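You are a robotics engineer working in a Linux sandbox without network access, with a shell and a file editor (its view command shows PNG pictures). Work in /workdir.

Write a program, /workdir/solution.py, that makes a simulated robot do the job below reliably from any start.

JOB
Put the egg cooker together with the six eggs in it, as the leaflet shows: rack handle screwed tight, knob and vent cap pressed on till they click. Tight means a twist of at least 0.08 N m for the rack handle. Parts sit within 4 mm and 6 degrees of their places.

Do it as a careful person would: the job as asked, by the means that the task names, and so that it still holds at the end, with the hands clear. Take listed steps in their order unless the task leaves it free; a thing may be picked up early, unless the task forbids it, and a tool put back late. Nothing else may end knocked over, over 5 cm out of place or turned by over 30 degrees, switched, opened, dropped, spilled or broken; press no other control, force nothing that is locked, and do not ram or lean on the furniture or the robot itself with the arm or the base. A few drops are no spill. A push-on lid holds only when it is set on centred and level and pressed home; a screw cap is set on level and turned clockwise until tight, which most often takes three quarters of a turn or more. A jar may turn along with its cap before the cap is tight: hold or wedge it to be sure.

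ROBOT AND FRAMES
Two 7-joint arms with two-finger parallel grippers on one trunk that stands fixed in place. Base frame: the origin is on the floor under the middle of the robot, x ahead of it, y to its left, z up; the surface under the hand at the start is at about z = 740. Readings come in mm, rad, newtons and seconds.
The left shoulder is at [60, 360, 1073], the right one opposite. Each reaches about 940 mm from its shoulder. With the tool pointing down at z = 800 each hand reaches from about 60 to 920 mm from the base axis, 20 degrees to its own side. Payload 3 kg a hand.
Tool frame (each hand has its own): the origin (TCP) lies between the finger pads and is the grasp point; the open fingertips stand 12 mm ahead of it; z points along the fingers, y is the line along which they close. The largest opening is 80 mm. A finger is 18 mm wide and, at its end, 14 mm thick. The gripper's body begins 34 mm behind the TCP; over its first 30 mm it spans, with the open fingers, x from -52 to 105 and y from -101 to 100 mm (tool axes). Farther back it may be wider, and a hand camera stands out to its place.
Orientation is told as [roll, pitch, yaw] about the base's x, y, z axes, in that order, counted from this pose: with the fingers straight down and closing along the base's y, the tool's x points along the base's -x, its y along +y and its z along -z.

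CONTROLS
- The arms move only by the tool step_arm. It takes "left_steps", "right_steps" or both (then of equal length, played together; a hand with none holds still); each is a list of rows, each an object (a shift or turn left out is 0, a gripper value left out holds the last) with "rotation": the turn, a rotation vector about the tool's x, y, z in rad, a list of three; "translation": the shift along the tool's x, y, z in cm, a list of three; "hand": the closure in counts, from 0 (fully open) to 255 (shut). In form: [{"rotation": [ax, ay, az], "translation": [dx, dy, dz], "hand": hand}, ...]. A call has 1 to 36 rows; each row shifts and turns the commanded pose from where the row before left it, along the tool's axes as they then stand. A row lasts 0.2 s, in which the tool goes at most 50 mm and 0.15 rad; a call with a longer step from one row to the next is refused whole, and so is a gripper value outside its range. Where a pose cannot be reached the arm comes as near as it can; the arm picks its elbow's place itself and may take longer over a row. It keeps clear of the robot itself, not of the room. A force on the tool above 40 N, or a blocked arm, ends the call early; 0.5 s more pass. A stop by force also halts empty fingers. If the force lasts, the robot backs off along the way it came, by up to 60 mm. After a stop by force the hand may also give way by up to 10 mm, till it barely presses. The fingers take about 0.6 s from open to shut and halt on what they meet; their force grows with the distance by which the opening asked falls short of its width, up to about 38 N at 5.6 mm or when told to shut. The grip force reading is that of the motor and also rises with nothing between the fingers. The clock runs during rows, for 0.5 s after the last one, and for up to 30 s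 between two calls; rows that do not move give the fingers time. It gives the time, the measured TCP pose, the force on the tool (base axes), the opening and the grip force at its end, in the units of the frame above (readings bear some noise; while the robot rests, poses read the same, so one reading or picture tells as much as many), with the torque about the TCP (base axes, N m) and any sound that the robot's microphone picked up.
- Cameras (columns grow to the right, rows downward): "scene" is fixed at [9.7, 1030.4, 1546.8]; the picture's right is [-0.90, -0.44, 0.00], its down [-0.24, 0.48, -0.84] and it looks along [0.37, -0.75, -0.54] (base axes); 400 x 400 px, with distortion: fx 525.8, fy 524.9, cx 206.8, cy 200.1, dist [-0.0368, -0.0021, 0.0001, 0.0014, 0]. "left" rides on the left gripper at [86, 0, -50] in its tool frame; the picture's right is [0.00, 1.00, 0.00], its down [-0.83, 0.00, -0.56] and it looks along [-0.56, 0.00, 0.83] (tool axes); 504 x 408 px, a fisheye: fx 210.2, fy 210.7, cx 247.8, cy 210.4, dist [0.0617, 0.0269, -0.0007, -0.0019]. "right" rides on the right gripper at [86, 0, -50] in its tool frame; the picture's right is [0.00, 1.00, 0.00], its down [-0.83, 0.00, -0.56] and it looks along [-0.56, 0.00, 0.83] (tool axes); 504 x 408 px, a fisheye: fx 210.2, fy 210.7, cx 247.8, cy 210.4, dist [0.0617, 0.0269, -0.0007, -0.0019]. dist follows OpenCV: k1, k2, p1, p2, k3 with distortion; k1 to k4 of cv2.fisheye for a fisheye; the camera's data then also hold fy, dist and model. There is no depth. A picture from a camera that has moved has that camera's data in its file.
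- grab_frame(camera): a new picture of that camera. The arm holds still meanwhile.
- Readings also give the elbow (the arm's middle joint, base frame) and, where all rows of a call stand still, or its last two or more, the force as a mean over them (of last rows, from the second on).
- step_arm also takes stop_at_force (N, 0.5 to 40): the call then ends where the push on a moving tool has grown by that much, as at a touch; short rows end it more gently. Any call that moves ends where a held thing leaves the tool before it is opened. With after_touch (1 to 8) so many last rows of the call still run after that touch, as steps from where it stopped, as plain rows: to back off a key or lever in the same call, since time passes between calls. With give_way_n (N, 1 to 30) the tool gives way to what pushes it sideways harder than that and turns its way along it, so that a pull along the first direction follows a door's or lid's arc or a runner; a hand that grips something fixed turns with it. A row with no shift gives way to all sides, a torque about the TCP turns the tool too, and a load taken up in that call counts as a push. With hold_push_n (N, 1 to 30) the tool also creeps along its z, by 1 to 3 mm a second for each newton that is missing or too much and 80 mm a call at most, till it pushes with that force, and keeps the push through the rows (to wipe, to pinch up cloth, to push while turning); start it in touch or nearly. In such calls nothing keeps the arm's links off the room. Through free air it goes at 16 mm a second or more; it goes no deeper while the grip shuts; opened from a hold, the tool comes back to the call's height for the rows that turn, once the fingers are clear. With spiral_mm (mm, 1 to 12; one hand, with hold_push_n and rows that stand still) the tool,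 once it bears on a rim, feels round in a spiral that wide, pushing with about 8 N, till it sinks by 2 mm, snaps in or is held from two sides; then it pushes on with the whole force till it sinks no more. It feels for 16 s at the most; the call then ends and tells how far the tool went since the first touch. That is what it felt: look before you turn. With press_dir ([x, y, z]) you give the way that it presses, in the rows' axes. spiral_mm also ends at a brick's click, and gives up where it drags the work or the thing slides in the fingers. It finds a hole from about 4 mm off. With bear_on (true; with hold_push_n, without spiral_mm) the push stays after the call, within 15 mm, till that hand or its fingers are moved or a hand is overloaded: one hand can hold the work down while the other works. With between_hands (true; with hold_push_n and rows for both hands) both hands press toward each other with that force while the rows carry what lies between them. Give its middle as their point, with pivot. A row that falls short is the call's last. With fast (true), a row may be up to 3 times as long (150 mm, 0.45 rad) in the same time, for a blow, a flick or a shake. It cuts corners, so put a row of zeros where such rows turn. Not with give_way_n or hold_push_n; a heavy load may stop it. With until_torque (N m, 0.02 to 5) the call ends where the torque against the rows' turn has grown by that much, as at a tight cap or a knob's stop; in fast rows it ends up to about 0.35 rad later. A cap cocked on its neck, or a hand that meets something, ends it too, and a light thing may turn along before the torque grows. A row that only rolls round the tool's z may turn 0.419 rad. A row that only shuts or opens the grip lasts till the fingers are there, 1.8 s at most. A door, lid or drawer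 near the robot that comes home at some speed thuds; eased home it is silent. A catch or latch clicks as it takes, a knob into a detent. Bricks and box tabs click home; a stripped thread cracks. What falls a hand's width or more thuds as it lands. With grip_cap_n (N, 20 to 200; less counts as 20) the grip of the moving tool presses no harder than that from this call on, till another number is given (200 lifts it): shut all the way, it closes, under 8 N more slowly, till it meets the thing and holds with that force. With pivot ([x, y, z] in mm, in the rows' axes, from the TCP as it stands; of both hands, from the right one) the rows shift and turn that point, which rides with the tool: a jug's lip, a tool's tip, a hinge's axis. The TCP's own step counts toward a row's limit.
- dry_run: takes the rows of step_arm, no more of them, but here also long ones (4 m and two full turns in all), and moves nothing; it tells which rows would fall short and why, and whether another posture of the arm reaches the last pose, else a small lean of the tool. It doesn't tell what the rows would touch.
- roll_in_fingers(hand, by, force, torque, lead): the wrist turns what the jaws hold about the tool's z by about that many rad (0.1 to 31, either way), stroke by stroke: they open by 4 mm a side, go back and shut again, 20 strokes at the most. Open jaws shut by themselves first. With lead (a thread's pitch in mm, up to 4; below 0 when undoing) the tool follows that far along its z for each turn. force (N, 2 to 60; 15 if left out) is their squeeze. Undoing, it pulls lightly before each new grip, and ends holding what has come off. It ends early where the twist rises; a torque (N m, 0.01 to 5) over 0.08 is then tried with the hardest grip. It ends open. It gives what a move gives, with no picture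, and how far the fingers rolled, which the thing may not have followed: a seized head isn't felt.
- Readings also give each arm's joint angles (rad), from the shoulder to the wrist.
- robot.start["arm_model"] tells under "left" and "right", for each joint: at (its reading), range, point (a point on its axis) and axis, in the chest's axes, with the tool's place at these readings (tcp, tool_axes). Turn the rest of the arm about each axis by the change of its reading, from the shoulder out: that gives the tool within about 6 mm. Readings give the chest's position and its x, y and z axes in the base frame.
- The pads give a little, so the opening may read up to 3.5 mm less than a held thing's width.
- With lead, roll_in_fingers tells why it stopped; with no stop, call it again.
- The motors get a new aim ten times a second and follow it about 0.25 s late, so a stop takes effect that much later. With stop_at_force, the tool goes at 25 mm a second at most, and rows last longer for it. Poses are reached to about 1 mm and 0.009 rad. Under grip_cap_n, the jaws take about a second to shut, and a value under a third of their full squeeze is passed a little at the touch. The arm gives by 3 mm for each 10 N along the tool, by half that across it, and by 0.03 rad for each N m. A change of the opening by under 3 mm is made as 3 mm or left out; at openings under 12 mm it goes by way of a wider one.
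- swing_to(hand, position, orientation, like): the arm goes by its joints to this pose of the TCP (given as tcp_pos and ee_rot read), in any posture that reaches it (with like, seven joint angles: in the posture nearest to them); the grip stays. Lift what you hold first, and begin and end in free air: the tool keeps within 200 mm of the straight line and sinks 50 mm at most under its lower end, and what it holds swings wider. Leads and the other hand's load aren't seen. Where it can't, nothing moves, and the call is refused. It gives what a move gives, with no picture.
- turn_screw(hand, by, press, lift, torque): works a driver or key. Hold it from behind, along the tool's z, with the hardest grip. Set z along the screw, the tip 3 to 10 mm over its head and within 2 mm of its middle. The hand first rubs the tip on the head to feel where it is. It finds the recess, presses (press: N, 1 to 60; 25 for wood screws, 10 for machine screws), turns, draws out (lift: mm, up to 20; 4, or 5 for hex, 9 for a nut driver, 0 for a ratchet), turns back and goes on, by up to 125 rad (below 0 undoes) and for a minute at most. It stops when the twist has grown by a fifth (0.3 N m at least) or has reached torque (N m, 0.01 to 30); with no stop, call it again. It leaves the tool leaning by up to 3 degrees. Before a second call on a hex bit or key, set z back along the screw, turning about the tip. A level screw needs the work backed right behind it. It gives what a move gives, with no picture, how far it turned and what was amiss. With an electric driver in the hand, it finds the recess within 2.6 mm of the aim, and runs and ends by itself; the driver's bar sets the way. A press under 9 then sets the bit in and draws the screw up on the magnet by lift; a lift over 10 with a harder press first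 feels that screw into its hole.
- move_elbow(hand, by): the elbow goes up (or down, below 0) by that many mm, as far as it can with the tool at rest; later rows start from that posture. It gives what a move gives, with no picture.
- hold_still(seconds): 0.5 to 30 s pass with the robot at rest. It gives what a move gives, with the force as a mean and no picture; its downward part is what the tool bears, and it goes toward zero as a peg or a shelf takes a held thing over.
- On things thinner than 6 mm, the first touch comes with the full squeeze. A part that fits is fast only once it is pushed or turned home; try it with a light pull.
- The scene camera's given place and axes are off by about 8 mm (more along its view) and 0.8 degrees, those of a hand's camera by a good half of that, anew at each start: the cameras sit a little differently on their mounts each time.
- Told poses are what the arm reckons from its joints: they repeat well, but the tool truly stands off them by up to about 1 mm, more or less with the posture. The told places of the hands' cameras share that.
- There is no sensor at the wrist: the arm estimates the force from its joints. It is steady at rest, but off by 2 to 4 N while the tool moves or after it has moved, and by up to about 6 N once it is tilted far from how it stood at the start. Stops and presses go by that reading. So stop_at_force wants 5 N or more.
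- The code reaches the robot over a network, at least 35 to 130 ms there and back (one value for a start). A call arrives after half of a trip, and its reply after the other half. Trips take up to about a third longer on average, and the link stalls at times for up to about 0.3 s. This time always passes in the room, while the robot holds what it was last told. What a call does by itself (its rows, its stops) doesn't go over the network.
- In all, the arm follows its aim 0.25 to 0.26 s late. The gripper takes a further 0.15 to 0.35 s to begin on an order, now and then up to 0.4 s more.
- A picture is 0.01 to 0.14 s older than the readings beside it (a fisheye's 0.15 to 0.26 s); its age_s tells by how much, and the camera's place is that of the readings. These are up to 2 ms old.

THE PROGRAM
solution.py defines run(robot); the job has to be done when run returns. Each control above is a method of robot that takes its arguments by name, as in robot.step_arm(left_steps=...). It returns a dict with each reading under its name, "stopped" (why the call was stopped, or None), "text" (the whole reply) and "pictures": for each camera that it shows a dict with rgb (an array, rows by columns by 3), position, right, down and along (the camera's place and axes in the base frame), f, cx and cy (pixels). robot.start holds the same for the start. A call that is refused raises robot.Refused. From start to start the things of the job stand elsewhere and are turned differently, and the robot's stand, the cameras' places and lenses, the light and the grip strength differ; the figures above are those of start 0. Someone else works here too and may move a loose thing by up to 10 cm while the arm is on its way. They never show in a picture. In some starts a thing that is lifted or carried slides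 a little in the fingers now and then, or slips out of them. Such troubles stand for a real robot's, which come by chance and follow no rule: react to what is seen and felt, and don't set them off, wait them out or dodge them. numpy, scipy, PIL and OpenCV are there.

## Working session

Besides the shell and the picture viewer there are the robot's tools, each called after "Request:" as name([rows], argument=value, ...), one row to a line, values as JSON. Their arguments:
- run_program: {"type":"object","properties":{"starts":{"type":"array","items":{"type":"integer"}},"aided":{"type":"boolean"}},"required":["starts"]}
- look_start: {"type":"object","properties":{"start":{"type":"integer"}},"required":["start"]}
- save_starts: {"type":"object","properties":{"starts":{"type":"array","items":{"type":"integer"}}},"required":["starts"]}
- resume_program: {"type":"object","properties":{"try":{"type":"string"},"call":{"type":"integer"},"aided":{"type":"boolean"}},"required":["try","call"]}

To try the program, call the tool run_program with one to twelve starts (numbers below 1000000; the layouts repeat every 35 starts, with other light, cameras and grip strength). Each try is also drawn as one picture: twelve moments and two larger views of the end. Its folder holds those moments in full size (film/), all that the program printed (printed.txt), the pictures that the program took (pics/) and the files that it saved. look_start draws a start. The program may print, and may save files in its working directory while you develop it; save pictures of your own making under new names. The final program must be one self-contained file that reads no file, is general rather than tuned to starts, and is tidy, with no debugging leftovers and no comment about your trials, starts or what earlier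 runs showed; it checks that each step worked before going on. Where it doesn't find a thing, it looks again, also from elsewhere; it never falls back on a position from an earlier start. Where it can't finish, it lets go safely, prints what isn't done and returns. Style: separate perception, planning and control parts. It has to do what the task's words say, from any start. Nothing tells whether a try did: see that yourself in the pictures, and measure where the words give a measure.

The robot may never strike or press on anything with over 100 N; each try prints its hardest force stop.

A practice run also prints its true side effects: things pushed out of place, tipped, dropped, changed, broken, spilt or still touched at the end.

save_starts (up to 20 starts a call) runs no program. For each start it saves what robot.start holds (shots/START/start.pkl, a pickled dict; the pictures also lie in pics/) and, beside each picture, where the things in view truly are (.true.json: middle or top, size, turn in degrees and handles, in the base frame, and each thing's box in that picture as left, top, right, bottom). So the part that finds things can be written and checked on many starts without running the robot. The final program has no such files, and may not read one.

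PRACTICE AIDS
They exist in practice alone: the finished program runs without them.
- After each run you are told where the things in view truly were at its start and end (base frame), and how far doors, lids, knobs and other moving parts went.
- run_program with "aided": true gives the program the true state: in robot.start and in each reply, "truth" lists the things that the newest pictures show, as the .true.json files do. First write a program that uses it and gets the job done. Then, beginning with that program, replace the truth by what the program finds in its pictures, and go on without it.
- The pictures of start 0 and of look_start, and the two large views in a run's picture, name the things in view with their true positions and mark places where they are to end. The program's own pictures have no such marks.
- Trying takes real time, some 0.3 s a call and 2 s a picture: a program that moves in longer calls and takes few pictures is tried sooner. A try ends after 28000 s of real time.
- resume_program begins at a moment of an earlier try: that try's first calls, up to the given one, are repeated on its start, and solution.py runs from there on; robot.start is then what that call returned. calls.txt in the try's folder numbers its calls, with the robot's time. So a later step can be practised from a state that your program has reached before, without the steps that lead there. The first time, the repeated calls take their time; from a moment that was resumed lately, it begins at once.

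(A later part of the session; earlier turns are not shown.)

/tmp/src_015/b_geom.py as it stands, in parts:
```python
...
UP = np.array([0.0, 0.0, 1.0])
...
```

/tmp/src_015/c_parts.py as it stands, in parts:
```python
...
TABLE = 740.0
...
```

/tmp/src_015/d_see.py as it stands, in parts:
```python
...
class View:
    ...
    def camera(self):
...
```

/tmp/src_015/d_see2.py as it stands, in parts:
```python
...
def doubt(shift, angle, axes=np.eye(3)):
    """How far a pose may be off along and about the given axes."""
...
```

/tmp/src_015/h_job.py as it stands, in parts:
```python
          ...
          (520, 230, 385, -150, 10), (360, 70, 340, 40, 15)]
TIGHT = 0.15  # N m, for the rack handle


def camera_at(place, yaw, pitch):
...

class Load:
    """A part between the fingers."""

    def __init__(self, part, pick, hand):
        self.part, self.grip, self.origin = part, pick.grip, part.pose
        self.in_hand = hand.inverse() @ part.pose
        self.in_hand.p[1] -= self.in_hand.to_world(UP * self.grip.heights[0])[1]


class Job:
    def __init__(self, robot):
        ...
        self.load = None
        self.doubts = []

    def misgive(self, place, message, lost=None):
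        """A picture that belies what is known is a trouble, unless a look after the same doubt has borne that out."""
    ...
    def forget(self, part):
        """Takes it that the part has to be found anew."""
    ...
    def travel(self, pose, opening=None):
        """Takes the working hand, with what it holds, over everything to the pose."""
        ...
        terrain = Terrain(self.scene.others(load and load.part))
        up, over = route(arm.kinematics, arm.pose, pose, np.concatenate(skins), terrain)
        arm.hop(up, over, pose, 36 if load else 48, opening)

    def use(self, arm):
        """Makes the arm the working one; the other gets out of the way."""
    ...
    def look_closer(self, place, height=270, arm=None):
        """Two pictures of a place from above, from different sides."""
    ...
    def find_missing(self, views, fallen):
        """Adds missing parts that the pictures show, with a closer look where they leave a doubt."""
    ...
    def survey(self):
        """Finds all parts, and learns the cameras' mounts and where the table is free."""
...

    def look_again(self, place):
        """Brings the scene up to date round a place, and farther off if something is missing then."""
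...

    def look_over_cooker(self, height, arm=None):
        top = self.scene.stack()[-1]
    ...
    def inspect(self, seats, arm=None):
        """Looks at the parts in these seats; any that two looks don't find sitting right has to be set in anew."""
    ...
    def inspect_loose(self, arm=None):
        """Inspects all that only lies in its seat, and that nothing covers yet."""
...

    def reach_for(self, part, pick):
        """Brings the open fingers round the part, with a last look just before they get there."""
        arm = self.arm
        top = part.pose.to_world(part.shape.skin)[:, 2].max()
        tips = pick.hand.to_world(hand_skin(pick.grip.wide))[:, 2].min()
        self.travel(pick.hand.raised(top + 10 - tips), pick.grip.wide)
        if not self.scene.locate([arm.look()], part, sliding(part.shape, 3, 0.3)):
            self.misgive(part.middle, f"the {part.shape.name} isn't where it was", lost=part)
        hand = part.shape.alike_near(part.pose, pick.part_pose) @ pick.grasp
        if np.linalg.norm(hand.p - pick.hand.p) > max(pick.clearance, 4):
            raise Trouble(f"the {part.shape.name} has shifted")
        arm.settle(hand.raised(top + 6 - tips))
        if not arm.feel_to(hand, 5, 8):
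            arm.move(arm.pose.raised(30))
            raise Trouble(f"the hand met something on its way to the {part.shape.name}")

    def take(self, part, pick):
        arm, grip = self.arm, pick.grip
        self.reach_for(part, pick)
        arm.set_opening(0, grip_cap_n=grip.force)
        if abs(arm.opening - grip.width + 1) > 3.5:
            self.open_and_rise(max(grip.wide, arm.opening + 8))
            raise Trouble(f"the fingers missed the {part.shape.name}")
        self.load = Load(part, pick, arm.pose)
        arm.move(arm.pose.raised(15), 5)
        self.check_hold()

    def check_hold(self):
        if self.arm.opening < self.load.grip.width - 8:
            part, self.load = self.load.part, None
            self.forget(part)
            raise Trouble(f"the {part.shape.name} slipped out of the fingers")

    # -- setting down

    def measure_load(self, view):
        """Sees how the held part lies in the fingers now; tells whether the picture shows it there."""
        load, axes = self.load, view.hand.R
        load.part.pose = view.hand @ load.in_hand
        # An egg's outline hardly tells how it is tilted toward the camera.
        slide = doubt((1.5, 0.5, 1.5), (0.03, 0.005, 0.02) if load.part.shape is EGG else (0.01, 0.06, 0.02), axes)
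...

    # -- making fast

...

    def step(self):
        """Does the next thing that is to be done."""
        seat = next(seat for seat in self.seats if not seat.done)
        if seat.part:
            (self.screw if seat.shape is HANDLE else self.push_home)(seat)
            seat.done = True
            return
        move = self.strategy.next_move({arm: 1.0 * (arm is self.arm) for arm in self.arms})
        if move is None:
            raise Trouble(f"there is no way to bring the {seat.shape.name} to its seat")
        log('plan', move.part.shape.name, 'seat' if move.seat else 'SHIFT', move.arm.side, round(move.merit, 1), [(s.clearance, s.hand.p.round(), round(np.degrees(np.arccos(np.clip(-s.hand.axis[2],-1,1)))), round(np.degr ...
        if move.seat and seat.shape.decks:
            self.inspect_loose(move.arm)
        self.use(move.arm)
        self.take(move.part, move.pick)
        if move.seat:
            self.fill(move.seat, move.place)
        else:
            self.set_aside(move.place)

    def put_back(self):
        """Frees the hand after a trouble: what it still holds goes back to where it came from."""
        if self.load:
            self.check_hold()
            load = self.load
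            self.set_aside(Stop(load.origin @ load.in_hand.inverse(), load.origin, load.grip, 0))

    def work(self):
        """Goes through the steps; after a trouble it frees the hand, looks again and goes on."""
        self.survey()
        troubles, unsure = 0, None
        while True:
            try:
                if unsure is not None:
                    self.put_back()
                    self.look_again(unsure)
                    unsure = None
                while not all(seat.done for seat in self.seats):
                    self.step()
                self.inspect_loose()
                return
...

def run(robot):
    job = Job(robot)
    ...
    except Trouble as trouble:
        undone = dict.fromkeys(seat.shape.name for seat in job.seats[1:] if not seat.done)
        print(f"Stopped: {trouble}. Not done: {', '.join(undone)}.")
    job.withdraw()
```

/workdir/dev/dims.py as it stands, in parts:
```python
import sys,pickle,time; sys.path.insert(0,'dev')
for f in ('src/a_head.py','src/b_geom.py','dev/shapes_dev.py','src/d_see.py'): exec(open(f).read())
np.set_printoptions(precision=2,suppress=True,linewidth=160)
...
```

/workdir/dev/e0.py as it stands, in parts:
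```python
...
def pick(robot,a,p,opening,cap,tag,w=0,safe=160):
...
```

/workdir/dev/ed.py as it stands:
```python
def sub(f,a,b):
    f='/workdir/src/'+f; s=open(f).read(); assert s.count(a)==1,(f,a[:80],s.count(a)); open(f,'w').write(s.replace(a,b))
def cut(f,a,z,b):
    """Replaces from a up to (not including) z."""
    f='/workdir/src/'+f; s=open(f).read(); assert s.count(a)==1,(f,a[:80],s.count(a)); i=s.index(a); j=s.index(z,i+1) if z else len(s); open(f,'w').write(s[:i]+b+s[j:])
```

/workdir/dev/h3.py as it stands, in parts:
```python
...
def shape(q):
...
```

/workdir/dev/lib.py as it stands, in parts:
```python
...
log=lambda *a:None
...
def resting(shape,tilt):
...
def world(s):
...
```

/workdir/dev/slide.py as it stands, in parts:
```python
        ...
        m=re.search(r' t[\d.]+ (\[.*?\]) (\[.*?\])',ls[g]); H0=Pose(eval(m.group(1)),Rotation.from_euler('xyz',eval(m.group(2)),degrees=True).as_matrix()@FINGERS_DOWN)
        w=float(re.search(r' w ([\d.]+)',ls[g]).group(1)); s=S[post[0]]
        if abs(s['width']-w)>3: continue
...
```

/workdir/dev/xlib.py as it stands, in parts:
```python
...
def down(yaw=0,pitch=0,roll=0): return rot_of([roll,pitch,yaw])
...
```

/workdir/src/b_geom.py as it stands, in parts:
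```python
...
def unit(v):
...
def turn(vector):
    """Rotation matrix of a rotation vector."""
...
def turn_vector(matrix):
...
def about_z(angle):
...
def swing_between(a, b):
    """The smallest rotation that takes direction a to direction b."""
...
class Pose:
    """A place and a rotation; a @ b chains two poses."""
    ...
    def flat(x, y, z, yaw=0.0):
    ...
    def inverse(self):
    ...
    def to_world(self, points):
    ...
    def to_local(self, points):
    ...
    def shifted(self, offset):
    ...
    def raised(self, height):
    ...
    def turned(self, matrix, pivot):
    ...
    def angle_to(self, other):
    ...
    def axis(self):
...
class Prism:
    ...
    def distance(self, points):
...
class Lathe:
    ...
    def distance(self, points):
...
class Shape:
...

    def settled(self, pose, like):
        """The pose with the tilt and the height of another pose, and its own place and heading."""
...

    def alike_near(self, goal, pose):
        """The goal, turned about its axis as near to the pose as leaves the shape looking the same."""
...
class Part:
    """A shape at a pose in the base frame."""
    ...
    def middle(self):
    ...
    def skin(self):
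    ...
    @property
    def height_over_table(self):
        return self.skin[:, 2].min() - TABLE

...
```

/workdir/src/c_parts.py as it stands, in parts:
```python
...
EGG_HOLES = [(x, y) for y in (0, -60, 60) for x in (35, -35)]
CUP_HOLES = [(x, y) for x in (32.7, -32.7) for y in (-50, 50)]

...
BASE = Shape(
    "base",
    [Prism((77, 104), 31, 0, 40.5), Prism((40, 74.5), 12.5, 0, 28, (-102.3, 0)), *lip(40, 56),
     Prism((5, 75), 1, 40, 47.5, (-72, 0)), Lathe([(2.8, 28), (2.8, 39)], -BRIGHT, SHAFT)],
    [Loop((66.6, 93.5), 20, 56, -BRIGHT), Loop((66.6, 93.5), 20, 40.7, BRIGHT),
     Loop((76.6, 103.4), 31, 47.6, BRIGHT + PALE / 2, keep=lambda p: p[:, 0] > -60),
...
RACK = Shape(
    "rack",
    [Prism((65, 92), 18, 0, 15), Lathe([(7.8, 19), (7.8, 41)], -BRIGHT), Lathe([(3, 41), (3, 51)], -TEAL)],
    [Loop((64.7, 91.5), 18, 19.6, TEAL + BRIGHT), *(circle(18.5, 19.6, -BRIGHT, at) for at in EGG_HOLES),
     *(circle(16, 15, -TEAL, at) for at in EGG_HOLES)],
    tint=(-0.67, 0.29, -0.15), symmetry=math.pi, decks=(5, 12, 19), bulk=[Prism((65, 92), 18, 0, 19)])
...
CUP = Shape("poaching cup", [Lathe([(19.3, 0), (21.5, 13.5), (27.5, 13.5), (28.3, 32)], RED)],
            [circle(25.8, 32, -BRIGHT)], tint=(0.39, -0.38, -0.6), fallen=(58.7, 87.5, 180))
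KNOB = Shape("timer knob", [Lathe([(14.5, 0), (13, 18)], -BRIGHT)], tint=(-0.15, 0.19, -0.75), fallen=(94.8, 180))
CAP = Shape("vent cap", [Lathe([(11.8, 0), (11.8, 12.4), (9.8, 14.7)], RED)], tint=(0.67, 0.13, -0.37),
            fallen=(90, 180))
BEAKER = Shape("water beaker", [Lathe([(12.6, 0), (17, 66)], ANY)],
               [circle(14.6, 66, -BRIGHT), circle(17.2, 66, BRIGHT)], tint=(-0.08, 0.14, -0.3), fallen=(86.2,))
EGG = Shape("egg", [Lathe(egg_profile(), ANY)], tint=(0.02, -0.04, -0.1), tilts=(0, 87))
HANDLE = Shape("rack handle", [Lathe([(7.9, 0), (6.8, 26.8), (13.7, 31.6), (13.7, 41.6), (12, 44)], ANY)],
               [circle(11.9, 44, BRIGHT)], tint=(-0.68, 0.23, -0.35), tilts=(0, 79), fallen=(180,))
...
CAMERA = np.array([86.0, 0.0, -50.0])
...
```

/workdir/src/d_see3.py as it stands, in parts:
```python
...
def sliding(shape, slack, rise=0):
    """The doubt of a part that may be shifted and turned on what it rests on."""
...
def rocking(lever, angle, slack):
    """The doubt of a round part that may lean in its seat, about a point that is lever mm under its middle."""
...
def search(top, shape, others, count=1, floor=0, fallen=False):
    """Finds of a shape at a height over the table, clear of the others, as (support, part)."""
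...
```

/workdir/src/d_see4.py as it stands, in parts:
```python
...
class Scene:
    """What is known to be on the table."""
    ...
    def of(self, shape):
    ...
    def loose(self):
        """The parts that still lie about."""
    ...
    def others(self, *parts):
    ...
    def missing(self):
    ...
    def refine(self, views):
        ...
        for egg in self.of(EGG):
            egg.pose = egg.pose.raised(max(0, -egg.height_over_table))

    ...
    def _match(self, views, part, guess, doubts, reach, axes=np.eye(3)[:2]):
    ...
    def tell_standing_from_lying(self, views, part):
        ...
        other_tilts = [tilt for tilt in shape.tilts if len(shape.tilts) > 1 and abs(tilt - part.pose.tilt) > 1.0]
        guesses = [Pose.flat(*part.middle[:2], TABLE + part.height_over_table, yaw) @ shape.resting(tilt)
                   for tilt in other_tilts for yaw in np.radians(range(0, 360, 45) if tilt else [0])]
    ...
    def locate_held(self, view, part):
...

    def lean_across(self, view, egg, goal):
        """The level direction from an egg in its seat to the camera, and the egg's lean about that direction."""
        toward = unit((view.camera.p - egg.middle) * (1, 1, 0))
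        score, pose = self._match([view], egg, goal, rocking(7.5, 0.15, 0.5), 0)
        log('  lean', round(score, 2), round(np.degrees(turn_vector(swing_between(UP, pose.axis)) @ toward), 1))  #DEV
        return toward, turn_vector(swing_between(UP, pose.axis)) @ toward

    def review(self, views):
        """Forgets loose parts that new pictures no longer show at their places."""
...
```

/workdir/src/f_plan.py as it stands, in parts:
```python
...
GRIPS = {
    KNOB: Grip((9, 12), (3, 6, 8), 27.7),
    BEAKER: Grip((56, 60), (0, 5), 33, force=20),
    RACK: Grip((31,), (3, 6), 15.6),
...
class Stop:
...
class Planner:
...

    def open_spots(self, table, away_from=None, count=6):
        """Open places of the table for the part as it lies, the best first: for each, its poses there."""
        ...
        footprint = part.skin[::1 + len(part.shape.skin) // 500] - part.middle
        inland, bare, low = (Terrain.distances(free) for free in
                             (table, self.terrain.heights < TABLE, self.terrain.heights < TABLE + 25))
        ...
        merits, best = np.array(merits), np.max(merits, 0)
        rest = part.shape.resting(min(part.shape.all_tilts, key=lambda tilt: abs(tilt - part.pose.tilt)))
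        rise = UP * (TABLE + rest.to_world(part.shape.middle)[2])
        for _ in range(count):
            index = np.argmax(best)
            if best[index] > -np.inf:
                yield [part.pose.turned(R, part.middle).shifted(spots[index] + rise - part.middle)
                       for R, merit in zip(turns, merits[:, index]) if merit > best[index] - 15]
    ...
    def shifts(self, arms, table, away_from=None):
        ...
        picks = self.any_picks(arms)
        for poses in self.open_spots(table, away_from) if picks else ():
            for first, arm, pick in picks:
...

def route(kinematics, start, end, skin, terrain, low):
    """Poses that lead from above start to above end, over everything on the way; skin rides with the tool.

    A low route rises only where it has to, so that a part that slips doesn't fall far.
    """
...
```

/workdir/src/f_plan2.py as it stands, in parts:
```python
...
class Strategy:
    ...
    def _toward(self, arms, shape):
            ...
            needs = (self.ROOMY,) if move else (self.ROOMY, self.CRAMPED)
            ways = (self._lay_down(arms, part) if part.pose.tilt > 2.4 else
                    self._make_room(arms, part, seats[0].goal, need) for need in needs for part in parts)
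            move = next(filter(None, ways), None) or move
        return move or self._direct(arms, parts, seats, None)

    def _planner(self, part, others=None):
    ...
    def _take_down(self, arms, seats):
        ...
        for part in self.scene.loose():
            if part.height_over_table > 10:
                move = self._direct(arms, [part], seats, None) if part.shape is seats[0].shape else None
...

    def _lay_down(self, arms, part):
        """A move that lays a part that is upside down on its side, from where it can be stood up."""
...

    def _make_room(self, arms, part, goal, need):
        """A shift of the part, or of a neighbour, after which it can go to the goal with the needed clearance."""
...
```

```bash
cd /workdir && python3 - <<'E'
exec(open('/workdir/dev/ed.py').read())
f='h_job.py'
cut(f,'class Load:','class Job:','''class Load:
    """A part between the fingers."""

    def __init__(self, part, pick, hand, opening):
        self.part, self.grip, self.opening, self.origin = part, pick.grip, opening, part.pose
        self.in_hand = hand.inverse() @ part.pose
        self.in_hand.p[1] -= self.in_hand.to_world(UP * self.grip.heights[0])[1]


''')
sub(f,'''        self.doubts = []
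''','''        self.doubts = []
        self.straightened = []
''')
sub(f,'''        up, over = route(arm.kinematics, arm.pose, pose, np.concatenate(skins), terrain)
        arm.hop(up, over, pose, 36 if load else 48, opening)
''','''        arm.hop(route(arm.kinematics, arm.pose, pose, np.concatenate(skins), terrain, bool(load)), pose, opening)
''')
cut(f,'    def look_again','    def look_over_cooker','''    def look_again(self, place, everywhere):
        """Brings the scene up to date round a place, and farther off if something is missing then."""
        self.arm.move(self.arm.pose.raised(max(0, TABLE + 160 - self.arm.pose.p[2])))
        for look in (lambda: self.look_closer(place), self.overview):
            views = look()
            self.scene.review(views)
            self.find_missing(views, fallen=True)
            if not self.scene.missing() and not everywhere:
                break

''')
cut(f,'    def reach_for','    # -- making fast','''    def reach_for(self, part, pick):
        """Brings the open fingers round the part, with a last look just before they get there."""
        arm = self.arm
        rise = part.skin[:, 2].max() - pick.hand.to_world(hand_skin(pick.grip.wide))[:, 2].min()
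        self.travel(pick.hand.raised(rise + 10), pick.grip.wide)
        views = [arm.look()]
        if not part.on:
            self.scene.tell_standing_from_lying(views, part)
        if not self.scene.locate(views, part, sliding(part.shape, 3, 0.3)):
            self.misgive(part.middle, f"the {part.shape.name} isn't where it was", lost=part)
        hand = part.shape.alike_near(part.pose, pick.part_pose) @ pick.grasp
        if np.linalg.norm(hand.p - pick.hand.p) > max(pick.clearance, 4) or hand.angle_to(pick.hand) > 0.3:
            raise Trouble(f"the {part.shape.name} has shifted")
        arm.move(hand.raised(rise + 6), 10)
        if not arm.feel_to(hand, 5, 8):
            arm.move(arm.pose.raised(30))
            raise Trouble(f"the hand met something on its way to the {part.shape.name}")

    def take(self, part, pick):
        arm, grip = self.arm, pick.grip
        self.reach_for(part, pick)
        arm.set_opening(0, grip_cap_n=grip.force)
        if abs(arm.opening - grip.width + 1) > 3.5:
            self.open_and_rise(max(grip.wide, arm.opening + 8))
            raise Trouble(f"the fingers missed the {part.shape.name}")
        self.load = Load(part, pick, arm.pose, arm.opening)
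        self.lift()

    def past_handle(self, hand):
        """The sideways shift with which a held egg gets past the head of the rack handle."""
        for handle in self.scene.of(HANDLE):
            away = (hand.p - handle.middle) * (1, 1, 0)
            if self.load.part.shape is EGG and handle.on and np.linalg.norm(away) < 80:
                return 6 * unit(away)
        return np.zeros(3)

    def lift(self):
        pose = self.arm.pose
        self.check_hold(self.arm.move(pose.raised(15).shifted(self.past_handle(pose)), 5))

    def check_hold(self, in_doubt=False):
        """Makes sure that the part is still between the fingers; they shut again if it may have slid."""
        arm, load = self.arm, self.load
        if in_doubt or arm.opening < load.opening - 3:
            arm.set_opening(0)
            load.opening = arm.opening
        if arm.opening < 8:
            self.load = None
            self.forget(load.part)
            raise Trouble(f"the {load.part.shape.name} slipped out of the fingers")

    # -- setting down

    def carry(self, pose):
        """Takes the held part to the hand's pose, and sees how it lies in the fingers then; gives the picture."""
        arm, load = self.arm, self.load
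        if np.linalg.norm((pose.p - arm.pose.p)[:2]) < 12 and pose.angle_to(arm.pose) < 0.35:
            self.check_hold(arm.move(pose, 10))
        else:
            self.travel(pose)
            self.check_hold()
        view = arm.look()
        load.part.pose = view.hand @ load.in_hand
        self.scene.locate_held(view, load.part)
        load.in_hand = view.hand.inverse() @ load.part.pose
        return view

    def aim(self, place, seat=None):
        """Holds the part just over the place, looks, and tells the hand's pose that sets it down there."""
        arm, load, part = self.arm, self.load, self.load.part
        entry = seat.entry if seat else 0
        for _ in range(2):
            view = self.carry(place.hand.raised(entry + 25).shifted(self.past_handle(place.hand)))
            if seat and self.scene.locate([view], seat.on.part, sliding(seat.on.shape, 1.5, 0.5), 5) is False:
                self.misgive(seat.goal.p, f"the {seat.on.shape.name} isn't where it was")
            goal = seat.goal if seat else place.part_pose
            planned = part.shape.alike_near(goal, place.part_pose) @ place.grasp
            hand = part.shape.alike_near(goal, part.pose) @ load.in_hand.inverse()
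            if np.linalg.norm(hand.p - planned.p) < max(4, place.clearance - 2) and hand.angle_to(planned) < 0.1:
                break
            planner = Planner(part, self.scene.others(part), self.scene.clutter)
            _, place = planner.best(arm.kinematics, planner.places(load.in_hand.inverse(), load.grip, goal), hand)
            log('  replanned', place and place.clearance)  #DEV
            if place is None:
                raise Trouble(f"the {part.shape.name} can't be set down as it lies in the fingers")
            hand = place.hand
        self.check_hold(arm.move(hand.raised(entry + 6), 10))
        return hand

    def open_and_rise(self, opening):
        self.arm.set_opening(min(opening, 80))
        self.arm.move(self.arm.pose.raised(20), 5)
        self.arm.move(self.arm.pose.raised(25))

    def let_go(self):
        """Opens the fingers, rises and gives a picture from there."""
        load, self.load = self.load, None
        load.part.pose = self.arm.pose @ load.in_hand
        self.open_and_rise(load.grip.loose)
        return self.arm.look()

    def set_aside(self, place):
        """Sets the held part down out of the cooker."""
        part = self.load.part
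        height = self.arm.touch_down(self.aim(place))
        log('  touch', round(height, 1))  #DEV
        self.check_hold()
        view = self.let_go()
        part.pose = part.shape.settled(part.pose, place.part_pose)
        if self.scene.locate([view], part, sliding(part.shape, 3, 0.3)) is False:
            self.forget(part)
            raise Trouble(f"the {part.shape.name} didn't stay where it was set down")

    def thread(self, seat, place):
        """Brings the held handle onto its stud; it isn't lifted again, as it may have caught in the thread."""
        arm = self.arm
        hand = self.aim(place, seat)
        first = arm.touch_down(hand)
        for spiral in (4, 7):
            arm.press(8, spiral)
            log('  threaded', round(first, 1), (arm.pose.p - hand.p).round(1))  #DEV
            if arm.height_over(hand) < max(first - 3.5, 6):
                break
        self.check_hold()
        return False

    def insert(self, seat, place):
        """Brings the held part into its seat; tells whether it clicked."""
        arm = self.arm
        for attempt in range(3):
            hand = self.aim(place, seat)
            height, clicked = arm.touch_down(hand), False
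            log('  touch', round(height, 1))  #DEV
            if seat.press or attempt and height > seat.entry / 2:
                clicked = arm.press(seat.press or 8, spiral=3 + attempt)
                log('  pressed', clicked, (arm.pose.p - hand.p).round(1))  #DEV
            self.check_hold()
            if clicked or arm.height_over(hand) < seat.entry / 2:
                return clicked or seat.press > 0 and arm.press(30)
            self.lift()
        raise Trouble(f"the {seat.shape.name} doesn't go into its seat")

    def fill(self, seat, place):
        part = self.load.part
        clicked = (self.thread if seat.shape is HANDLE else self.insert)(seat, place)
        view = self.let_go()
        seen = self.scene.locate([view], part, doubt(1.5, 0.04), 0)
        log('SEATED', seat.shape.name, seen, seat.goal.to_local(part.middle).round(1) - part.shape.middle, round(np.degrees((seat.goal.inverse() @ part.pose).tilt), 1), 'q3', self.arm.joints[2])  #DEV
        seat.part, part.on = part, seat.on.part
        if seat.shape is EGG and seen and self.leans(seat, view):
            seat.part = part.on = None
            return
        if not clicked and not (seen and seat.holds(part)):
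            self.inspect([seat], self.arm)
        seat.done = clicked or not seat.fastens

    def leans(self, seat, view):
        """Measures an egg in its hole from two sides; tells whether it leans so that it is best set in anew."""
        arm, egg, rack = self.arm, seat.part, seat.on.part
        terrain = Terrain(self.scene.parts)
        sides = (view.hand.turned(about_z(angle), egg.middle) for angle in (-1.5, 1.5))
        sides = (pose.raised(max(0, terrain.lack(pose.to_world(hand_skin(80)), 9))) for pose in sides)
        sides = [pose for pose in sides if arm.kinematics.reach(pose) is not None]
        views = [view]
        if sides:
            self.travel(max(sides, key=lambda pose: np.linalg.norm(pose.to_world(CAMERA) - rack.middle)), 80)
            views.append(arm.look())
        lean = np.zeros(3)
        for view in views:
            self.scene.locate([view], rack, sliding(RACK, 1.5, 0.5), 0)
            lean += self.scene.lean_across(view, egg, seat.goal)
        log('LEAN', round(np.degrees(np.linalg.norm(lean)), 1))  #DEV
        if np.linalg.norm(lean) < MOST_LEAN or self.straightened.count(egg) >= 3:
            return False
        self.straightened.append(egg)
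        egg.pose = seat.goal.turned(turn(lean), seat.goal.to_world(EGG.middle - UP * EGG_ROCKS))
        planner = Planner(egg, self.scene.others(egg), None)
        return planner.transfer(dict.fromkeys(self.arms, 0), seat.goal) is not None

''')
sub(f,'TIGHT = 0.15  # N m, for the rack handle\n','TIGHT = 0.15  # N m, for the rack handle\nMOST_LEAN = math.radians(4.2)  # of an egg in its hole\n')
cut(f,'    def step(self)','def run(','''    def step(self):
        """Does the next thing that is to be done."""
        for seat in self.seats:
            if seat.part and not seat.done:
                (self.screw if seat.shape is HANDLE else self.push_home)(seat)
                seat.done = True
                return
        move = self.strategy.next_move({arm: 1.0 * (arm is self.arm) for arm in self.arms})
        if move is None:
            raise Trouble(f"there is no way to go on with the {self.undone()[0]}")
        log('plan', move.part.shape.name, 'seat' if move.seat else 'SHIFT', move.arm.side, round(move.merit, 1), [(s.clearance, s.hand.p.round(), round(np.degrees(np.arccos(np.clip(-s.hand.axis[2],-1,1)))), round(np.degrees(move.arm.kinematics.split(s.hand)[1]))) for s in (move.pick, move.place)])  #DEV
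        if move.seat and move.seat.shape.decks:
            self.inspect_loose(move.arm)
        self.use(move.arm)
        self.take(move.part, move.pick)
        if move.seat:
            self.fill(move.seat, move.place)
        else:
            self.set_aside(move.place)

    def undone(self):
        return [seat.shape.name for seat in self.seats if not seat.done]

    def put_back(self):
        """Frees the hand: what it still holds goes back to where it came from, or failing that straight down."""
        arm, load = self.arm, self.load
        if not load:
            return
        self.check_hold(in_doubt=True)
        origin, load.origin = load.origin, None
        if origin:
            self.set_aside(Stop(origin @ load.in_hand.inverse(), origin, load.grip, 0))
        else:
            arm.feel_to(arm.pose.raised(TABLE - arm.pose.p[2]), 2, 5)
            self.let_go()
            self.forget(load.part)

    def work(self):
        """Goes through the steps; after a trouble it frees the hand, looks again and goes on."""
        self.survey()
        fewest, setbacks, unsure = len(self.seats), 0, None
        while True:
            try:
                if unsure is not None:
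                    self.put_back()
                    self.look_again(unsure, everywhere=setbacks % 4 == 0)
                    unsure = None
                while self.undone():
                    self.step()
                self.inspect_loose()
                return
            except Trouble as trouble:
                log('TROUBLE', trouble)  #DEV
                setbacks = 1 if len(self.undone()) < fewest else setbacks + 1
                fewest = min(fewest, len(self.undone()))
                unsure = self.arm.pose.p if unsure is None else unsure
                if setbacks % 4 == 0:
                    self.strategy.shifted.clear()
                if setbacks > 10:
                    raise

    def withdraw(self):
        """Sets down what is still held and takes both hands out of the way."""
        for action in (self.put_back, self.put_back, lambda: self.use(None)):
            try:
                action()
            except Trouble as trouble:
                print(f"While withdrawing: {trouble}.")


''')
sub(f,'''        undone = dict.fromkeys(seat.shape.name for seat in job.seats[1:] if not seat.done)
        print(f"Stopped: {trouble}. Not done: {', '.join(undone)}.")''','''        print(f"Stopped: {trouble}. Not in place: {', '.join(dict.fromkeys(job.undone()))}.")''')
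cut('d_see4.py','    def lean_across','    def review','''    def lean_across(self, view, egg, goal):
        """What a picture can tell of an egg's lean in its hole: its turn about the level line of sight."""
        toward = unit((view.camera.p - egg.middle) * (1, 1, 0))
        score, pose = self._match([view], egg, goal, rocking(EGG_ROCKS, 0.15, 0.5), 0)
        log('  lean', round(score, 2), round(np.degrees(turn_vector(swing_between(UP, pose.axis)) @ toward), 1))  #DEV
        return turn_vector(swing_between(UP, pose.axis)) @ toward * toward

''')
sub('c_parts.py','''CUP_HOLES =''','''EGG_ROCKS = 7.5  # an egg in its hole rocks about a point this far under its middle
CUP_HOLES =''')
E
cat > dev/q4.py <<'E'
exec(open('/workdir/dev/lib.py').read())
def br(m): return 'NONE' if m is None else '%s c%.1f/%.1f l%.0f/%.0f'%(m.arm.side[0],m.pick.clearance,m.place.clearance,lean(m.pick),lean(m.place))
# every round part in every fallen pose, at its turn
s=int(sys.argv[1])
for S in (KNOB,BEAKER,HANDLE,EGG,CUP,CAP):
  for tilt in S.all_tilts[1:]:
    P,bare,cl,arms,steps=world(s); sc=Scene(); sc.parts=P; sc.table=bare; sc.clutter=cl; t0=time.time(); o=[]
    seats=leaflet_steps(); seats[0].part=sc.of(BASE)[0]; st=Strategy(sc,seats)
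    last=max(i for i,x in enumerate(seats) if x.shape is S)
    for x in seats[1:last]:
        p=[p for p in sc.loose() if p.shape is x.shape][0]; p.pose=x.goal; x.part=p; p.on=x.on.part
    p=[p for p in sc.loose() if p.shape is S][0]; p.pose=Pose.flat(*p.middle[:2],TABLE,1.0)@S.resting(tilt)
    if S is EGG: p.pose=next(Planner(p,sc.others(p),cl).open_spots(bare))[0]
    while not seats[last].part:
        m=st.next_move({a:0 for a in arms})
        if m is None: o.append('STUCK'); break
        if m.seat: o.append('['+m.part.shape.name[-6:]+' '+br(m)+']'); m.part.pose=m.seat.goal; m.seat.part=m.part; m.part.on=m.seat.on.part
        else:
            q=Part(m.part.shape,m.place.part_pose); o.append('%s%s %s tilt%.0f drop%.0f;'%(m.part.shape.name[-6:],'E' if m.pick.grip.by_ends else '',br(m),np.degrees(q.pose.tilt),q.height_over_table)); m.part.pose=q.pose.raised(-q.height_over_table)
        if len(o)>5: break
    print(s,S.name,round(np.degrees(tilt)),'%.0fs'%(time.time()-t0),' '.join(o),flush=True)
E
export OMP_NUM_THREADS=1; (timeout 550 python3 dev/q4.py 0 > /tmp/t0.txt 2>&1 & timeout 550 python3 dev/q4.py 5 > /tmp/t1.txt 2>&1; wait; cat /tmp/t0.txt /tmp/t1.txt)
```

```text
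0 timer knob 95 43s [beaker l c18.0/18.0 l0/0] [rack r c18.0/18.0 l0/0] handleE r c9.0/18.0 l10/10 tilt79 drop0; [handle r c18.0/18.0 l1/80] [egg l c18.0/4.5 l10/10] [egg r c18.0/6.0 l20/20]
0 timer knob 180 89s [beaker l c18.0/18.0 l0/0] [rack r c18.0/18.0 l0/0] handleE r c9.0/18.0 l10/10 tilt79 drop0; [handle r c18.0/18.0 l1/80] [egg l c18.0/4.5 l10/10] [egg r c18.0/6.0 l20/20]
0 water beaker 86 30s [rack r c18.0/18.0 l0/0] [handle l c3.0/18.0 l10/80] [egg l c18.0/4.5 l10/10] [egg r c18.0/6.0 l20/20] [egg r c18.0/12.0 l0/0] [egg r c6.0/6.0 l0/0]
0 rack handle 79 7s [handle l c6.0/18.0 l1/80]
0 rack handle 180 15s STUCK
0 egg 87 6s eggE r c18.0/18.0 l2/2 tilt87 drop0; [egg r c18.0/6.0 l7/80]
0 poaching cup 59 1s [ng cup l c12.0/4.5 l39/20]
0 poaching cup 88 14s STUCK
0 poaching cup 180 16s ng cup l c18.0/18.0 l30/63 tilt88 drop0; STUCK
0 vent cap 90 0s [nt cap l c18.0/3.0 l50/40]
0 vent cap 180 8s STUCK
5 timer knob 95 46s [beaker r c18.0/18.0 l0/0] [rack l c18.0/18.0 l0/0] [handle r c18.0/18.0 l1/80] [egg r c6.0/3.0 l10/10] [egg r c6.0/3.0 l10/10] [egg r c9.0/12.0 l0/0]
5 timer knob 180 77s [beaker r c18.0/18.0 l0/0] [rack l c18.0/18.0 l0/0] [handle r c18.0/18.0 l1/80] [egg r c6.0/3.0 l10/10] [egg r c6.0/3.0 l10/10] [egg r c9.0/12.0 l0/0]
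5 water beaker 86 11s beaker l c3.0/18.0 l14/14 tilt86 drop0; [beaker l c9.0/18.0 l6/80]
5 rack handle 79 10s [handle l c12.0/18.0 l1/80]
5 rack handle 180 18s STUCK
5 egg 87 8s [egg r c18.0/4.5 l7/80]
5 poaching cup 59 5s ng cup l c18.0/18.0 l1/1 tilt59 drop0; [ng cup l c18.0/4.5 l29/30]
5 poaching cup 88 17s ng cup l c18.0/18.0 l3/3 tilt88 drop0; [ng cup l c18.0/1.5 l38/50]
5 poaching cup 180 16s ng cup l c18.0/18.0 l30/63 tilt88 drop0; ng cup l c18.0/18.0 l3/3 tilt88 drop0; [ng cup r c18.0/1.5 l38/50]
5 vent cap 90 1s STUCK
5 vent cap 180 8s STUCK
```

```bash
cd /workdir && python3 - <<'E'
exec(open('/workdir/dev/ed.py').read())
cut('b_geom.py','    def settled(','    def alike_near','''    def settled(self, pose, floor=TABLE):
        """The pose in which it comes to rest on a floor when it is let go at a pose."""
        tilt = min(self.all_tilts, key=lambda tilt: abs(tilt - pose.tilt))
        axis = about_z(math.atan2(pose.axis[1], pose.axis[0])) @ turn([0, tilt, 0]) @ UP
        pose = pose.turned(swing_between(pose.axis, axis), pose.to_world(self.middle))
        return pose.raised(floor - pose.to_world(self.skin)[:, 2].min())

''')
sub('b_geom.py','''    def height_over_table(self):
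        return self.skin[:, 2].min() - TABLE''','''    def floor(self):
        """The height of its lowest point."""
        return self.skin[:, 2].min()''')
sub('d_see4.py','max(0, -egg.height_over_table)','max(0, TABLE - egg.floor)')
sub('d_see4.py','TABLE + part.height_over_table, yaw','part.floor, yaw')
sub('f_plan2.py','part.height_over_table > 10','part.floor > TABLE + 10')
cut('f_plan.py','    def open_spots','        inland, bare','''    def open_spots(self, pose, table, away_from=None, count=6):
        """Open places of the table for the part at a pose on it, the best first: for each, its poses there."""
        part = Part(self.part.shape, pose)
        footprint = part.skin[::1 + len(part.shape.skin) // 500] - part.middle
''')
cut('f_plan.py','        rest = part.shape.resting(min','        for _ in range(count)','')
sub('f_plan.py','.shifted(spots[index] + rise - part.middle)','.shifted((spots[index] - part.middle) * (1, 1, 0))')
sub('f_plan.py','self.open_spots(table, away_from) if picks','self.open_spots(self.part.shape.settled(self.part.pose), table, away_from) if picks')
sub('f_plan.py','''                    break


def route''','''                    break

    def turn_overs(self, arms, table):
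        """Moves that stand a lying part up on the table, or lay one that is upside down on its side.

        A squat part may be let go a little short of that, as it tips the rest of the way by itself.
        """
        shape = self.part.shape
        tilt = 0 if self.part.pose.tilt < 2.4 else min(shape.all_tilts, key=lambda tilt: abs(tilt - math.pi / 2))
        for short, drop in itertools.product((0, 0.2, 0.4) if shape.height < 2 * shape.radius else (0,), (0, 8)):
            pose = Pose.flat(*self.part.middle[:2], TABLE + drop) @ shape.resting(tilt + short)
            for poses in self.open_spots(pose, table, count=2):
                yield from filter(None, (self.transfer(arms, pose) for pose in poses[::3 if tilt + short else 12]))


def route''')
cut('f_plan2.py','    def _lay_down','    def _make_room','''    def _turn_over(self, arms, part, need):
        if part.pose.tilt < 0.5 or self.shifted.count(part) >= 3:
            return None
        moves = self._planner(part).turn_overs(arms, self.scene.table)
        return next((move for move in moves if move.clearance >= need), None)

''')
sub('f_plan2.py','''            ways = (self._lay_down(arms, part) if part.pose.tilt > 2.4 else
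                    self._make_room(arms, part, seats[0].goal, need) for need in needs for part in parts)''','''            ways = (self._make_room(arms, part, seats[0].goal, need) or self._turn_over(arms, part, need)
                    for need in needs for part in parts)''')
sub('h_job.py','part.shape.settled(part.pose, place.part_pose)','part.shape.settled(part.pose, min(part.floor, Part(part.shape, place.part_pose).floor))')
s=open('dev/q4.py').read()
s=s.replace('q.height_over_table)); m.part.pose=q.pose.raised(-q.height_over_table)','q.floor-TABLE)); m.part.pose=q.shape.settled(q.pose)').replace('open_spots(bare)','open_spots(p.pose,bare)')
open('dev/q4.py','w').write(s)
E
export OMP_NUM_THREADS=1; (timeout 570 python3 dev/q4.py 0 > /tmp/t0.txt 2>&1 & timeout 570 python3 dev/q4.py 5 > /tmp/t1.txt 2>&1; wait; cat /tmp/t0.txt /tmp/t1.txt)
```

```text
0 timer knob 95 180s [beaker l c18.0/18.0 l0/0] [rack r c18.0/18.0 l0/0] handleE r c9.0/18.0 l10/10 tilt79 drop0; [handle r c18.0/18.0 l1/80] [egg l c18.0/4.5 l10/10] [egg r c18.0/6.0 l20/20]
0 timer knob 180 165s [beaker l c18.0/18.0 l0/0] [rack r c18.0/18.0 l0/0] handleE r c9.0/18.0 l10/10 tilt79 drop0; [handle r c18.0/18.0 l1/80] [egg l c18.0/4.5 l10/10] [egg r c18.0/6.0 l20/20]
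0 water beaker 86 40s [rack r c18.0/18.0 l0/0] [handle l c3.0/18.0 l10/80] [egg l c18.0/4.5 l10/10] [egg r c18.0/6.0 l20/20] [egg r c18.0/12.0 l0/0] [egg r c6.0/6.0 l0/0]
0 rack handle 79 6s [handle l c6.0/18.0 l1/80]
0 rack handle 180 13s STUCK
0 egg 87 6s eggE r c18.0/18.0 l2/2 tilt87 drop0; [egg r c18.0/6.0 l7/80]
0 poaching cup 59 1s [ng cup l c12.0/4.5 l39/20]
0 poaching cup 88 9s ng cup l c12.0/18.0 l38/50 tilt0 drop0; [ng cup l c18.0/6.0 l0/0]
0 poaching cup 180 19s ng cup l c18.0/18.0 l30/63 tilt88 drop0; ng cup r c18.0/18.0 l20/70 tilt0 drop8; [ng cup l c18.0/6.0 l0/0]
0 vent cap 90 0s [nt cap l c18.0/3.0 l50/40]
0 vent cap 180 14s STUCK
5 timer knob 95 226s [beaker r c18.0/18.0 l0/0] [rack l c18.0/18.0 l0/0] [handle r c18.0/18.0 l1/80] [egg r c6.0/3.0 l10/10] [egg r c6.0/3.0 l10/10] [egg r c9.0/12.0 l0/0]
5 timer knob 180 155s [beaker r c18.0/18.0 l0/0] [rack l c18.0/18.0 l0/0] [handle r c18.0/18.0 l1/80] [egg r c6.0/3.0 l10/10] [egg r c6.0/3.0 l10/10] [egg r c9.0/12.0 l0/0]
5 water beaker 86 10s beaker l c3.0/18.0 l14/14 tilt86 drop0; [beaker l c9.0/18.0 l6/80]
5 rack handle 79 9s [handle l c12.0/18.0 l1/80]
5 rack handle 180 17s STUCK
5 egg 87 8s [egg r c18.0/4.5 l7/80]
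5 poaching cup 59 5s ng cup l c18.0/18.0 l1/1 tilt59 drop0; [ng cup l c18.0/4.5 l29/30]
5 poaching cup 88 10s ng cup l c18.0/18.0 l29/60 tilt0 drop0; [ng cup l c18.0/6.0 l0/0]
5 poaching cup 180 31s ng cup l c18.0/18.0 l30/63 tilt88 drop0; ng cup r c3.0/18.0 l8/57 tilt23 drop0; [ng cup l c18.0/6.0 l0/0]
5 vent cap 90 12s STUCK
5 vent cap 180 14s STUCK
```

```bash
cd /workdir && cat > dev/q5.py <<'E'
exec(open('/workdir/dev/lib.py').read())
def br(m): return 'NONE' if m is None else '%s c%.1f/%.1f l%.0f/%.0f'%(m.arm.side[0],m.pick.clearance,m.place.clearance,lean(m.pick),lean(m.place))
P,bare,cl,arms,steps=world(0)
for S in (KNOB,CAP):
  for tilt in S.all_tilts[1:]:
    for yaw in (0,1.5,3):
      p=Part(S,Pose.flat(500,0,TABLE,yaw)@S.resting(tilt)); pl=Planner(p,[],None)
      pk=sorted({(round(lean(s)),round(np.sign(s.hand.R[2,0]))) for f,st in pl.picks([GRIPS[S]]) for s in st if abs(s.hand.R[2,1])<.05})
      t=0 if tilt<2.4 else S.all_tilts[1]
      print(S.name,round(np.degrees(tilt)),yaw,[k for k in pk if k[0]>24],[br(pl.transfer(arms,Pose.flat(520,30,TABLE+d,yaw)@S.resting(t+sh))) for sh,d in ((0,8),(.2,8),(.4,0),(.4,8))])
E
OMP_NUM_THREADS=1 python3 dev/q5.py
```

```text
timer knob 95 0 [(25, -1), (25, 1), (35, 1), (45, 1)] ['NONE', 'l c18.0/18.0 l25/59', 'l c18.0/18.0 l45/28', 'l c18.0/18.0 l45/28']
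timer knob 95 1.5 [(25, -1), (25, 1), (35, 1), (45, 1)] ['NONE', 'l c18.0/18.0 l25/59', 'l c18.0/18.0 l25/47', 'l c18.0/18.0 l15/57']
timer knob 95 3 [(25, -1), (25, 1), (35, 1), (45, 1)] ['NONE', 'NONE', 'r c18.0/18.0 l45/27', 'l c18.0/18.0 l15/57']
timer knob 180 0 [] ['NONE', 'NONE', 'NONE', 'NONE']
timer knob 180 1.5 [] ['NONE', 'NONE', 'NONE', 'NONE']
timer knob 180 3 [] ['NONE', 'NONE', 'NONE', 'NONE']
vent cap 90 0 [(30, -1), (30, 1), (40, 1), (50, 1)] ['NONE', 'l c18.0/18.0 l30/49', 'r c18.0/18.0 l50/17', 'r c18.0/18.0 l50/17']
vent cap 90 1.5 [(30, -1), (30, 1), (40, 1), (50, 1)] ['NONE', 'r c18.0/18.0 l50/29', 'r c18.0/18.0 l50/17', 'l c18.0/18.0 l20/47']
vent cap 90 3 [(30, -1), (30, 1), (40, 1), (50, 1)] ['NONE', 'r c18.0/18.0 l50/29', 'l c18.0/18.0 l20/47', 'l c18.0/18.0 l20/47']
vent cap 180 0 [] ['NONE', 'NONE', 'NONE', 'NONE']
vent cap 180 1.5 [] ['NONE', 'NONE', 'NONE', 'NONE']
vent cap 180 3 [] ['NONE', 'NONE', 'NONE', 'NONE']
```

```bash
cd /workdir && python3 - <<'E'
exec(open('/workdir/dev/ed.py').read())
sub('c_parts.py','fallen=(94.8, 180))','fallen=(94.8,))')
sub('c_parts.py','''tint=(0.67, 0.13, -0.37),
            fallen=(90, 180))''','''tint=(0.67, 0.13, -0.37), fallen=(90,))''')
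sub('f_plan2.py','''        return move or self._direct(arms, parts, seats, None)
''','''        into_the_open = (shift for part in parts if part.pose.tilt > 0.5 for shift in self._shifts(arms, part))
        return move or self._direct(arms, parts, seats, None) or next(into_the_open, None)
''')
s=open('dev/q4.py').read()
s=s.replace('for S in (KNOB,BEAKER,HANDLE,EGG,CUP,CAP)','for S in (KNOB,BEAKER,CAP)').replace('while not seats[last].part:','while not seats[last].part and len(o)<4:')
open('dev/q4.py','w').write(s)
E
export OMP_NUM_THREADS=1; (timeout 570 python3 dev/q4.py 0 > /tmp/t0.txt 2>&1 & timeout 570 python3 dev/q4.py 5 > /tmp/t1.txt 2>&1; wait; cat /tmp/t0.txt /tmp/t1.txt)
```

```text
0 timer knob 95 107s [beaker l c18.0/18.0 l0/0] [rack r c18.0/18.0 l0/0] handleE r c9.0/18.0 l10/10 tilt79 drop0; [handle r c18.0/18.0 l1/80]
0 water beaker 86 29s [rack r c18.0/18.0 l0/0] [handle l c3.0/18.0 l10/80] [egg l c18.0/4.5 l10/10] [egg r c18.0/6.0 l20/20]
0 vent cap 90 0s [nt cap l c18.0/3.0 l50/40]
5 timer knob 95 135s [beaker r c18.0/18.0 l0/0] [rack l c18.0/18.0 l0/0] [handle r c18.0/18.0 l1/80] [egg r c6.0/3.0 l10/10]
5 water beaker 86 10s beaker l c3.0/18.0 l14/14 tilt86 drop0; [beaker l c9.0/18.0 l6/80]
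5 vent cap 90 12s STUCK
```

```bash
cd /workdir && cat > dev/q6.py <<'E'
exec(open('/workdir/dev/lib.py').read())
for s,S in ((0,KNOB),(0,BEAKER),(5,KNOB),(5,CAP)):
    P,bare,cl,arms,steps=world(s); p=[p for p in P if p.shape is S][0]; p.pose=Pose.flat(*p.middle[:2],TABLE,1.0)@S.resting(S.all_tilts[1])
    O=[q for q in P if q is not p]
    print(s,S.name,p.middle,sorted([(round(float(q.distance(p.middle[None])[0])),q.shape.name) for q in O])[:3],'clutter dist',Terrain.distances(~cl)[Terrain.cell_of(p.middle[None])])
    for c in (cl,None):
        pl=Planner(p,O,c); print('  ',sorted({(round(lean(x)),float(x.clearance)) for f,st in pl.picks([GRIPS[S]]) for x in st})[:30],len(pl.any_picks(arms)))
E
OMP_NUM_THREADS=1 python3 dev/q6.py
```

```text
0 timer knob [725.86 -15.24 753.71] [(39, 'poaching cup'), (59, 'poaching cup'), (69, 'leaflet')] clutter dist [75.]
   [(5, 1.5), (5, 3.0), (5, 6.0), (11, 6.0), (11, 9.0), (11, 12.0), (15, 6.0), (15, 9.0), (25, 3.0), (25, 4.5), (25, 6.0)] 2
   [(5, 1.5), (5, 3.0), (5, 6.0), (11, 6.0), (11, 9.0), (11, 12.0), (15, 6.0), (15, 9.0), (25, 3.0), (25, 4.5), (25, 6.0)] 2
0 water beaker [ 441.42 -202.42  754.78] [(38, 'base'), (39, 'rack handle'), (42, 'egg')] clutter dist [36.]
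   [] 0
   [] 0
5 timer knob [799.13 -65.54 753.71] [(42, 'poaching cup'), (60, 'base'), (60, 'poaching cup')] clutter dist [109.5]
   [(5, 12.0), (5, 18.0), (11, 12.0), (11, 18.0), (15, 6.0), (15, 9.0), (15, 12.0), (15, 18.0), (25, 3.0), (25, 4.5), (25, 6.0), (25, 12.0), (35, 6.0), (35, 9.0)] 1
   [(5, 12.0), (5, 18.0), (11, 12.0), (11, 18.0), (15, 6.0), (15, 9.0), (15, 12.0), (15, 18.0), (25, 3.0), (25, 4.5), (25, 6.0), (25, 12.0), (35, 6.0), (35, 9.0)] 1
5 vent cap [479.57  73.02 751.8 ] [(29, 'rack'), (50, 'base'), (113, 'upper tier')] clutter dist [339.]
   [(10, 1.5)] 2
   [(10, 1.5)] 2
```

```bash
cd /workdir && cat > dev/q6.py <<'E'
exec(open('/workdir/dev/lib.py').read())
for s,S in ((0,KNOB),(5,KNOB)):
    P,bare,cl,arms,steps=world(s); p=[p for p in P if p.shape is S][0]; p.pose=Pose.flat(*p.middle[:2],TABLE,1.0)@S.resting(S.all_tilts[1])
    O=[q for q in P if q is not p]; pl=Planner(p,O,cl)
    pk=pl.any_picks(arms); print([(round(a,1),b.side,round(lean(c)),c.clearance,c.hand.p,c.hand.to_world(hand_skin(40))[:,2].min()) for a,b,c in pk])
    for poses in pl.open_spots(S.settled(p.pose),bare):
        print(len(poses),Part(S,poses[0]).middle,Part(S,poses[0]).floor,p.floor,[len(pl.stops(itertools.repeat(c.grasp),poses,c.grip,False)) for a,b,c in pk])
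E
OMP_NUM_THREADS=1 python3 dev/q6.py
```

```text
[(np.float64(10.1), 'right', 15, np.float64(9.0), array([725.01, -16.56, 759.5 ]), np.float64(745.557706185633)), (np.float64(9.4), 'left', 15, np.float64(9.0), array([725.01, -16.56, 759.5 ]), np.float64(745.557706185633))]
12 [340.   135.   753.71] 740.0 740.0 [0, 0]
9 [475.   120.   753.71] 740.0 740.0 [0, 0]
2 [ 550.   -450.    753.71] 740.0 740.0 [0, 0]
12 [595.    75.   753.71] 740.0 740.0 [0, 0]
2 [490.   300.   753.71] 740.0 740.0 [0, 0]
11 [400.    90.   753.71] 740.0 740.0 [0, 0]
[(np.float64(10.6), 'right', 5, np.float64(12.0), array([798.98, -65.77, 756.7 ]), np.float64(743.9288549509107))]
2 [ 415.   -210.    753.71] 740.0 740.0 [0]
2 [580.   300.   753.71] 740.0 740.0 [0]
2 [415.    75.   753.71] 740.0 740.0 [0]
2 [ 415.   -315.    753.71] 740.0 740.0 [0]
2 [ 415.   -390.    753.71] 740.0 740.0 [0]
2 [655.   300.   753.71] 740.0 740.0 [0]
```

```bash
cd /workdir && python3 - <<'E'
import re,glob,collections
D=collections.defaultdict(list)
for f in glob.glob('runs/01[34]_*/log.txt'):
    n=None
    for l in open(f):
        m=re.match(r'> plan (.*?) (seat|SHIFT)',l)
        if m: n=m.group(1)
        if 'grip_cap_n' in l: D[n].append(float(re.search(r' w ([\d.]+)',l).group(1)))
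for k,v in D.items(): print(k,min(v),sorted(v)[len(v)//2],max(v),len(v))
exec(open('/workdir/dev/ed.py').read())
sub('f_plan.py','(3, 6, 8), 27.7)','(3, 6, 8), 29)')
sub('f_plan.py','(0, 5), 33, force','(0, 5), 34, force')
E
export OMP_NUM_THREADS=1; (timeout 570 python3 dev/q4.py 0 > /tmp/t0.txt 2>&1 & timeout 570 python3 dev/q4.py 5 > /tmp/t1.txt 2>&1; wait; cat /tmp/t0.txt /tmp/t1.txt)
```

```text
timer knob 27.0 27.9 28.6 17
water beaker 31.5 32.7 33.4 16
rack 15.5 15.6 15.8 16
rack handle 26.1 26.5 45.1 21
egg 36.4 41.2 55.1 94
upper tier 15.5 15.6 15.8 14
poaching cup 54.4 55.9 56.4 56
lid 23.5 23.7 23.8 12
vent cap 22.4 22.6 23.0 14
0 timer knob 95 118s r knob r c9.0/18.0 l15/15 tilt95 drop0; r knob r c18.0/18.0 l5/5 tilt95 drop0; [beaker l c18.0/18.0 l0/0] [rack r c18.0/18.0 l0/0]
0 water beaker 86 27s [rack r c18.0/18.0 l0/0] [handle l c3.0/18.0 l10/80] [egg l c18.0/4.5 l10/10] [egg r c18.0/6.0 l20/20]
0 vent cap 90 0s [nt cap l c18.0/3.0 l50/40]
5 timer knob 95 11s r knob r c12.0/18.0 l5/5 tilt95 drop0; [r knob l c18.0/6.0 l25/70]
5 water beaker 86 10s beaker l c3.0/18.0 l14/14 tilt86 drop0; [beaker l c9.0/18.0 l6/80]
5 vent cap 90 12s STUCK
```

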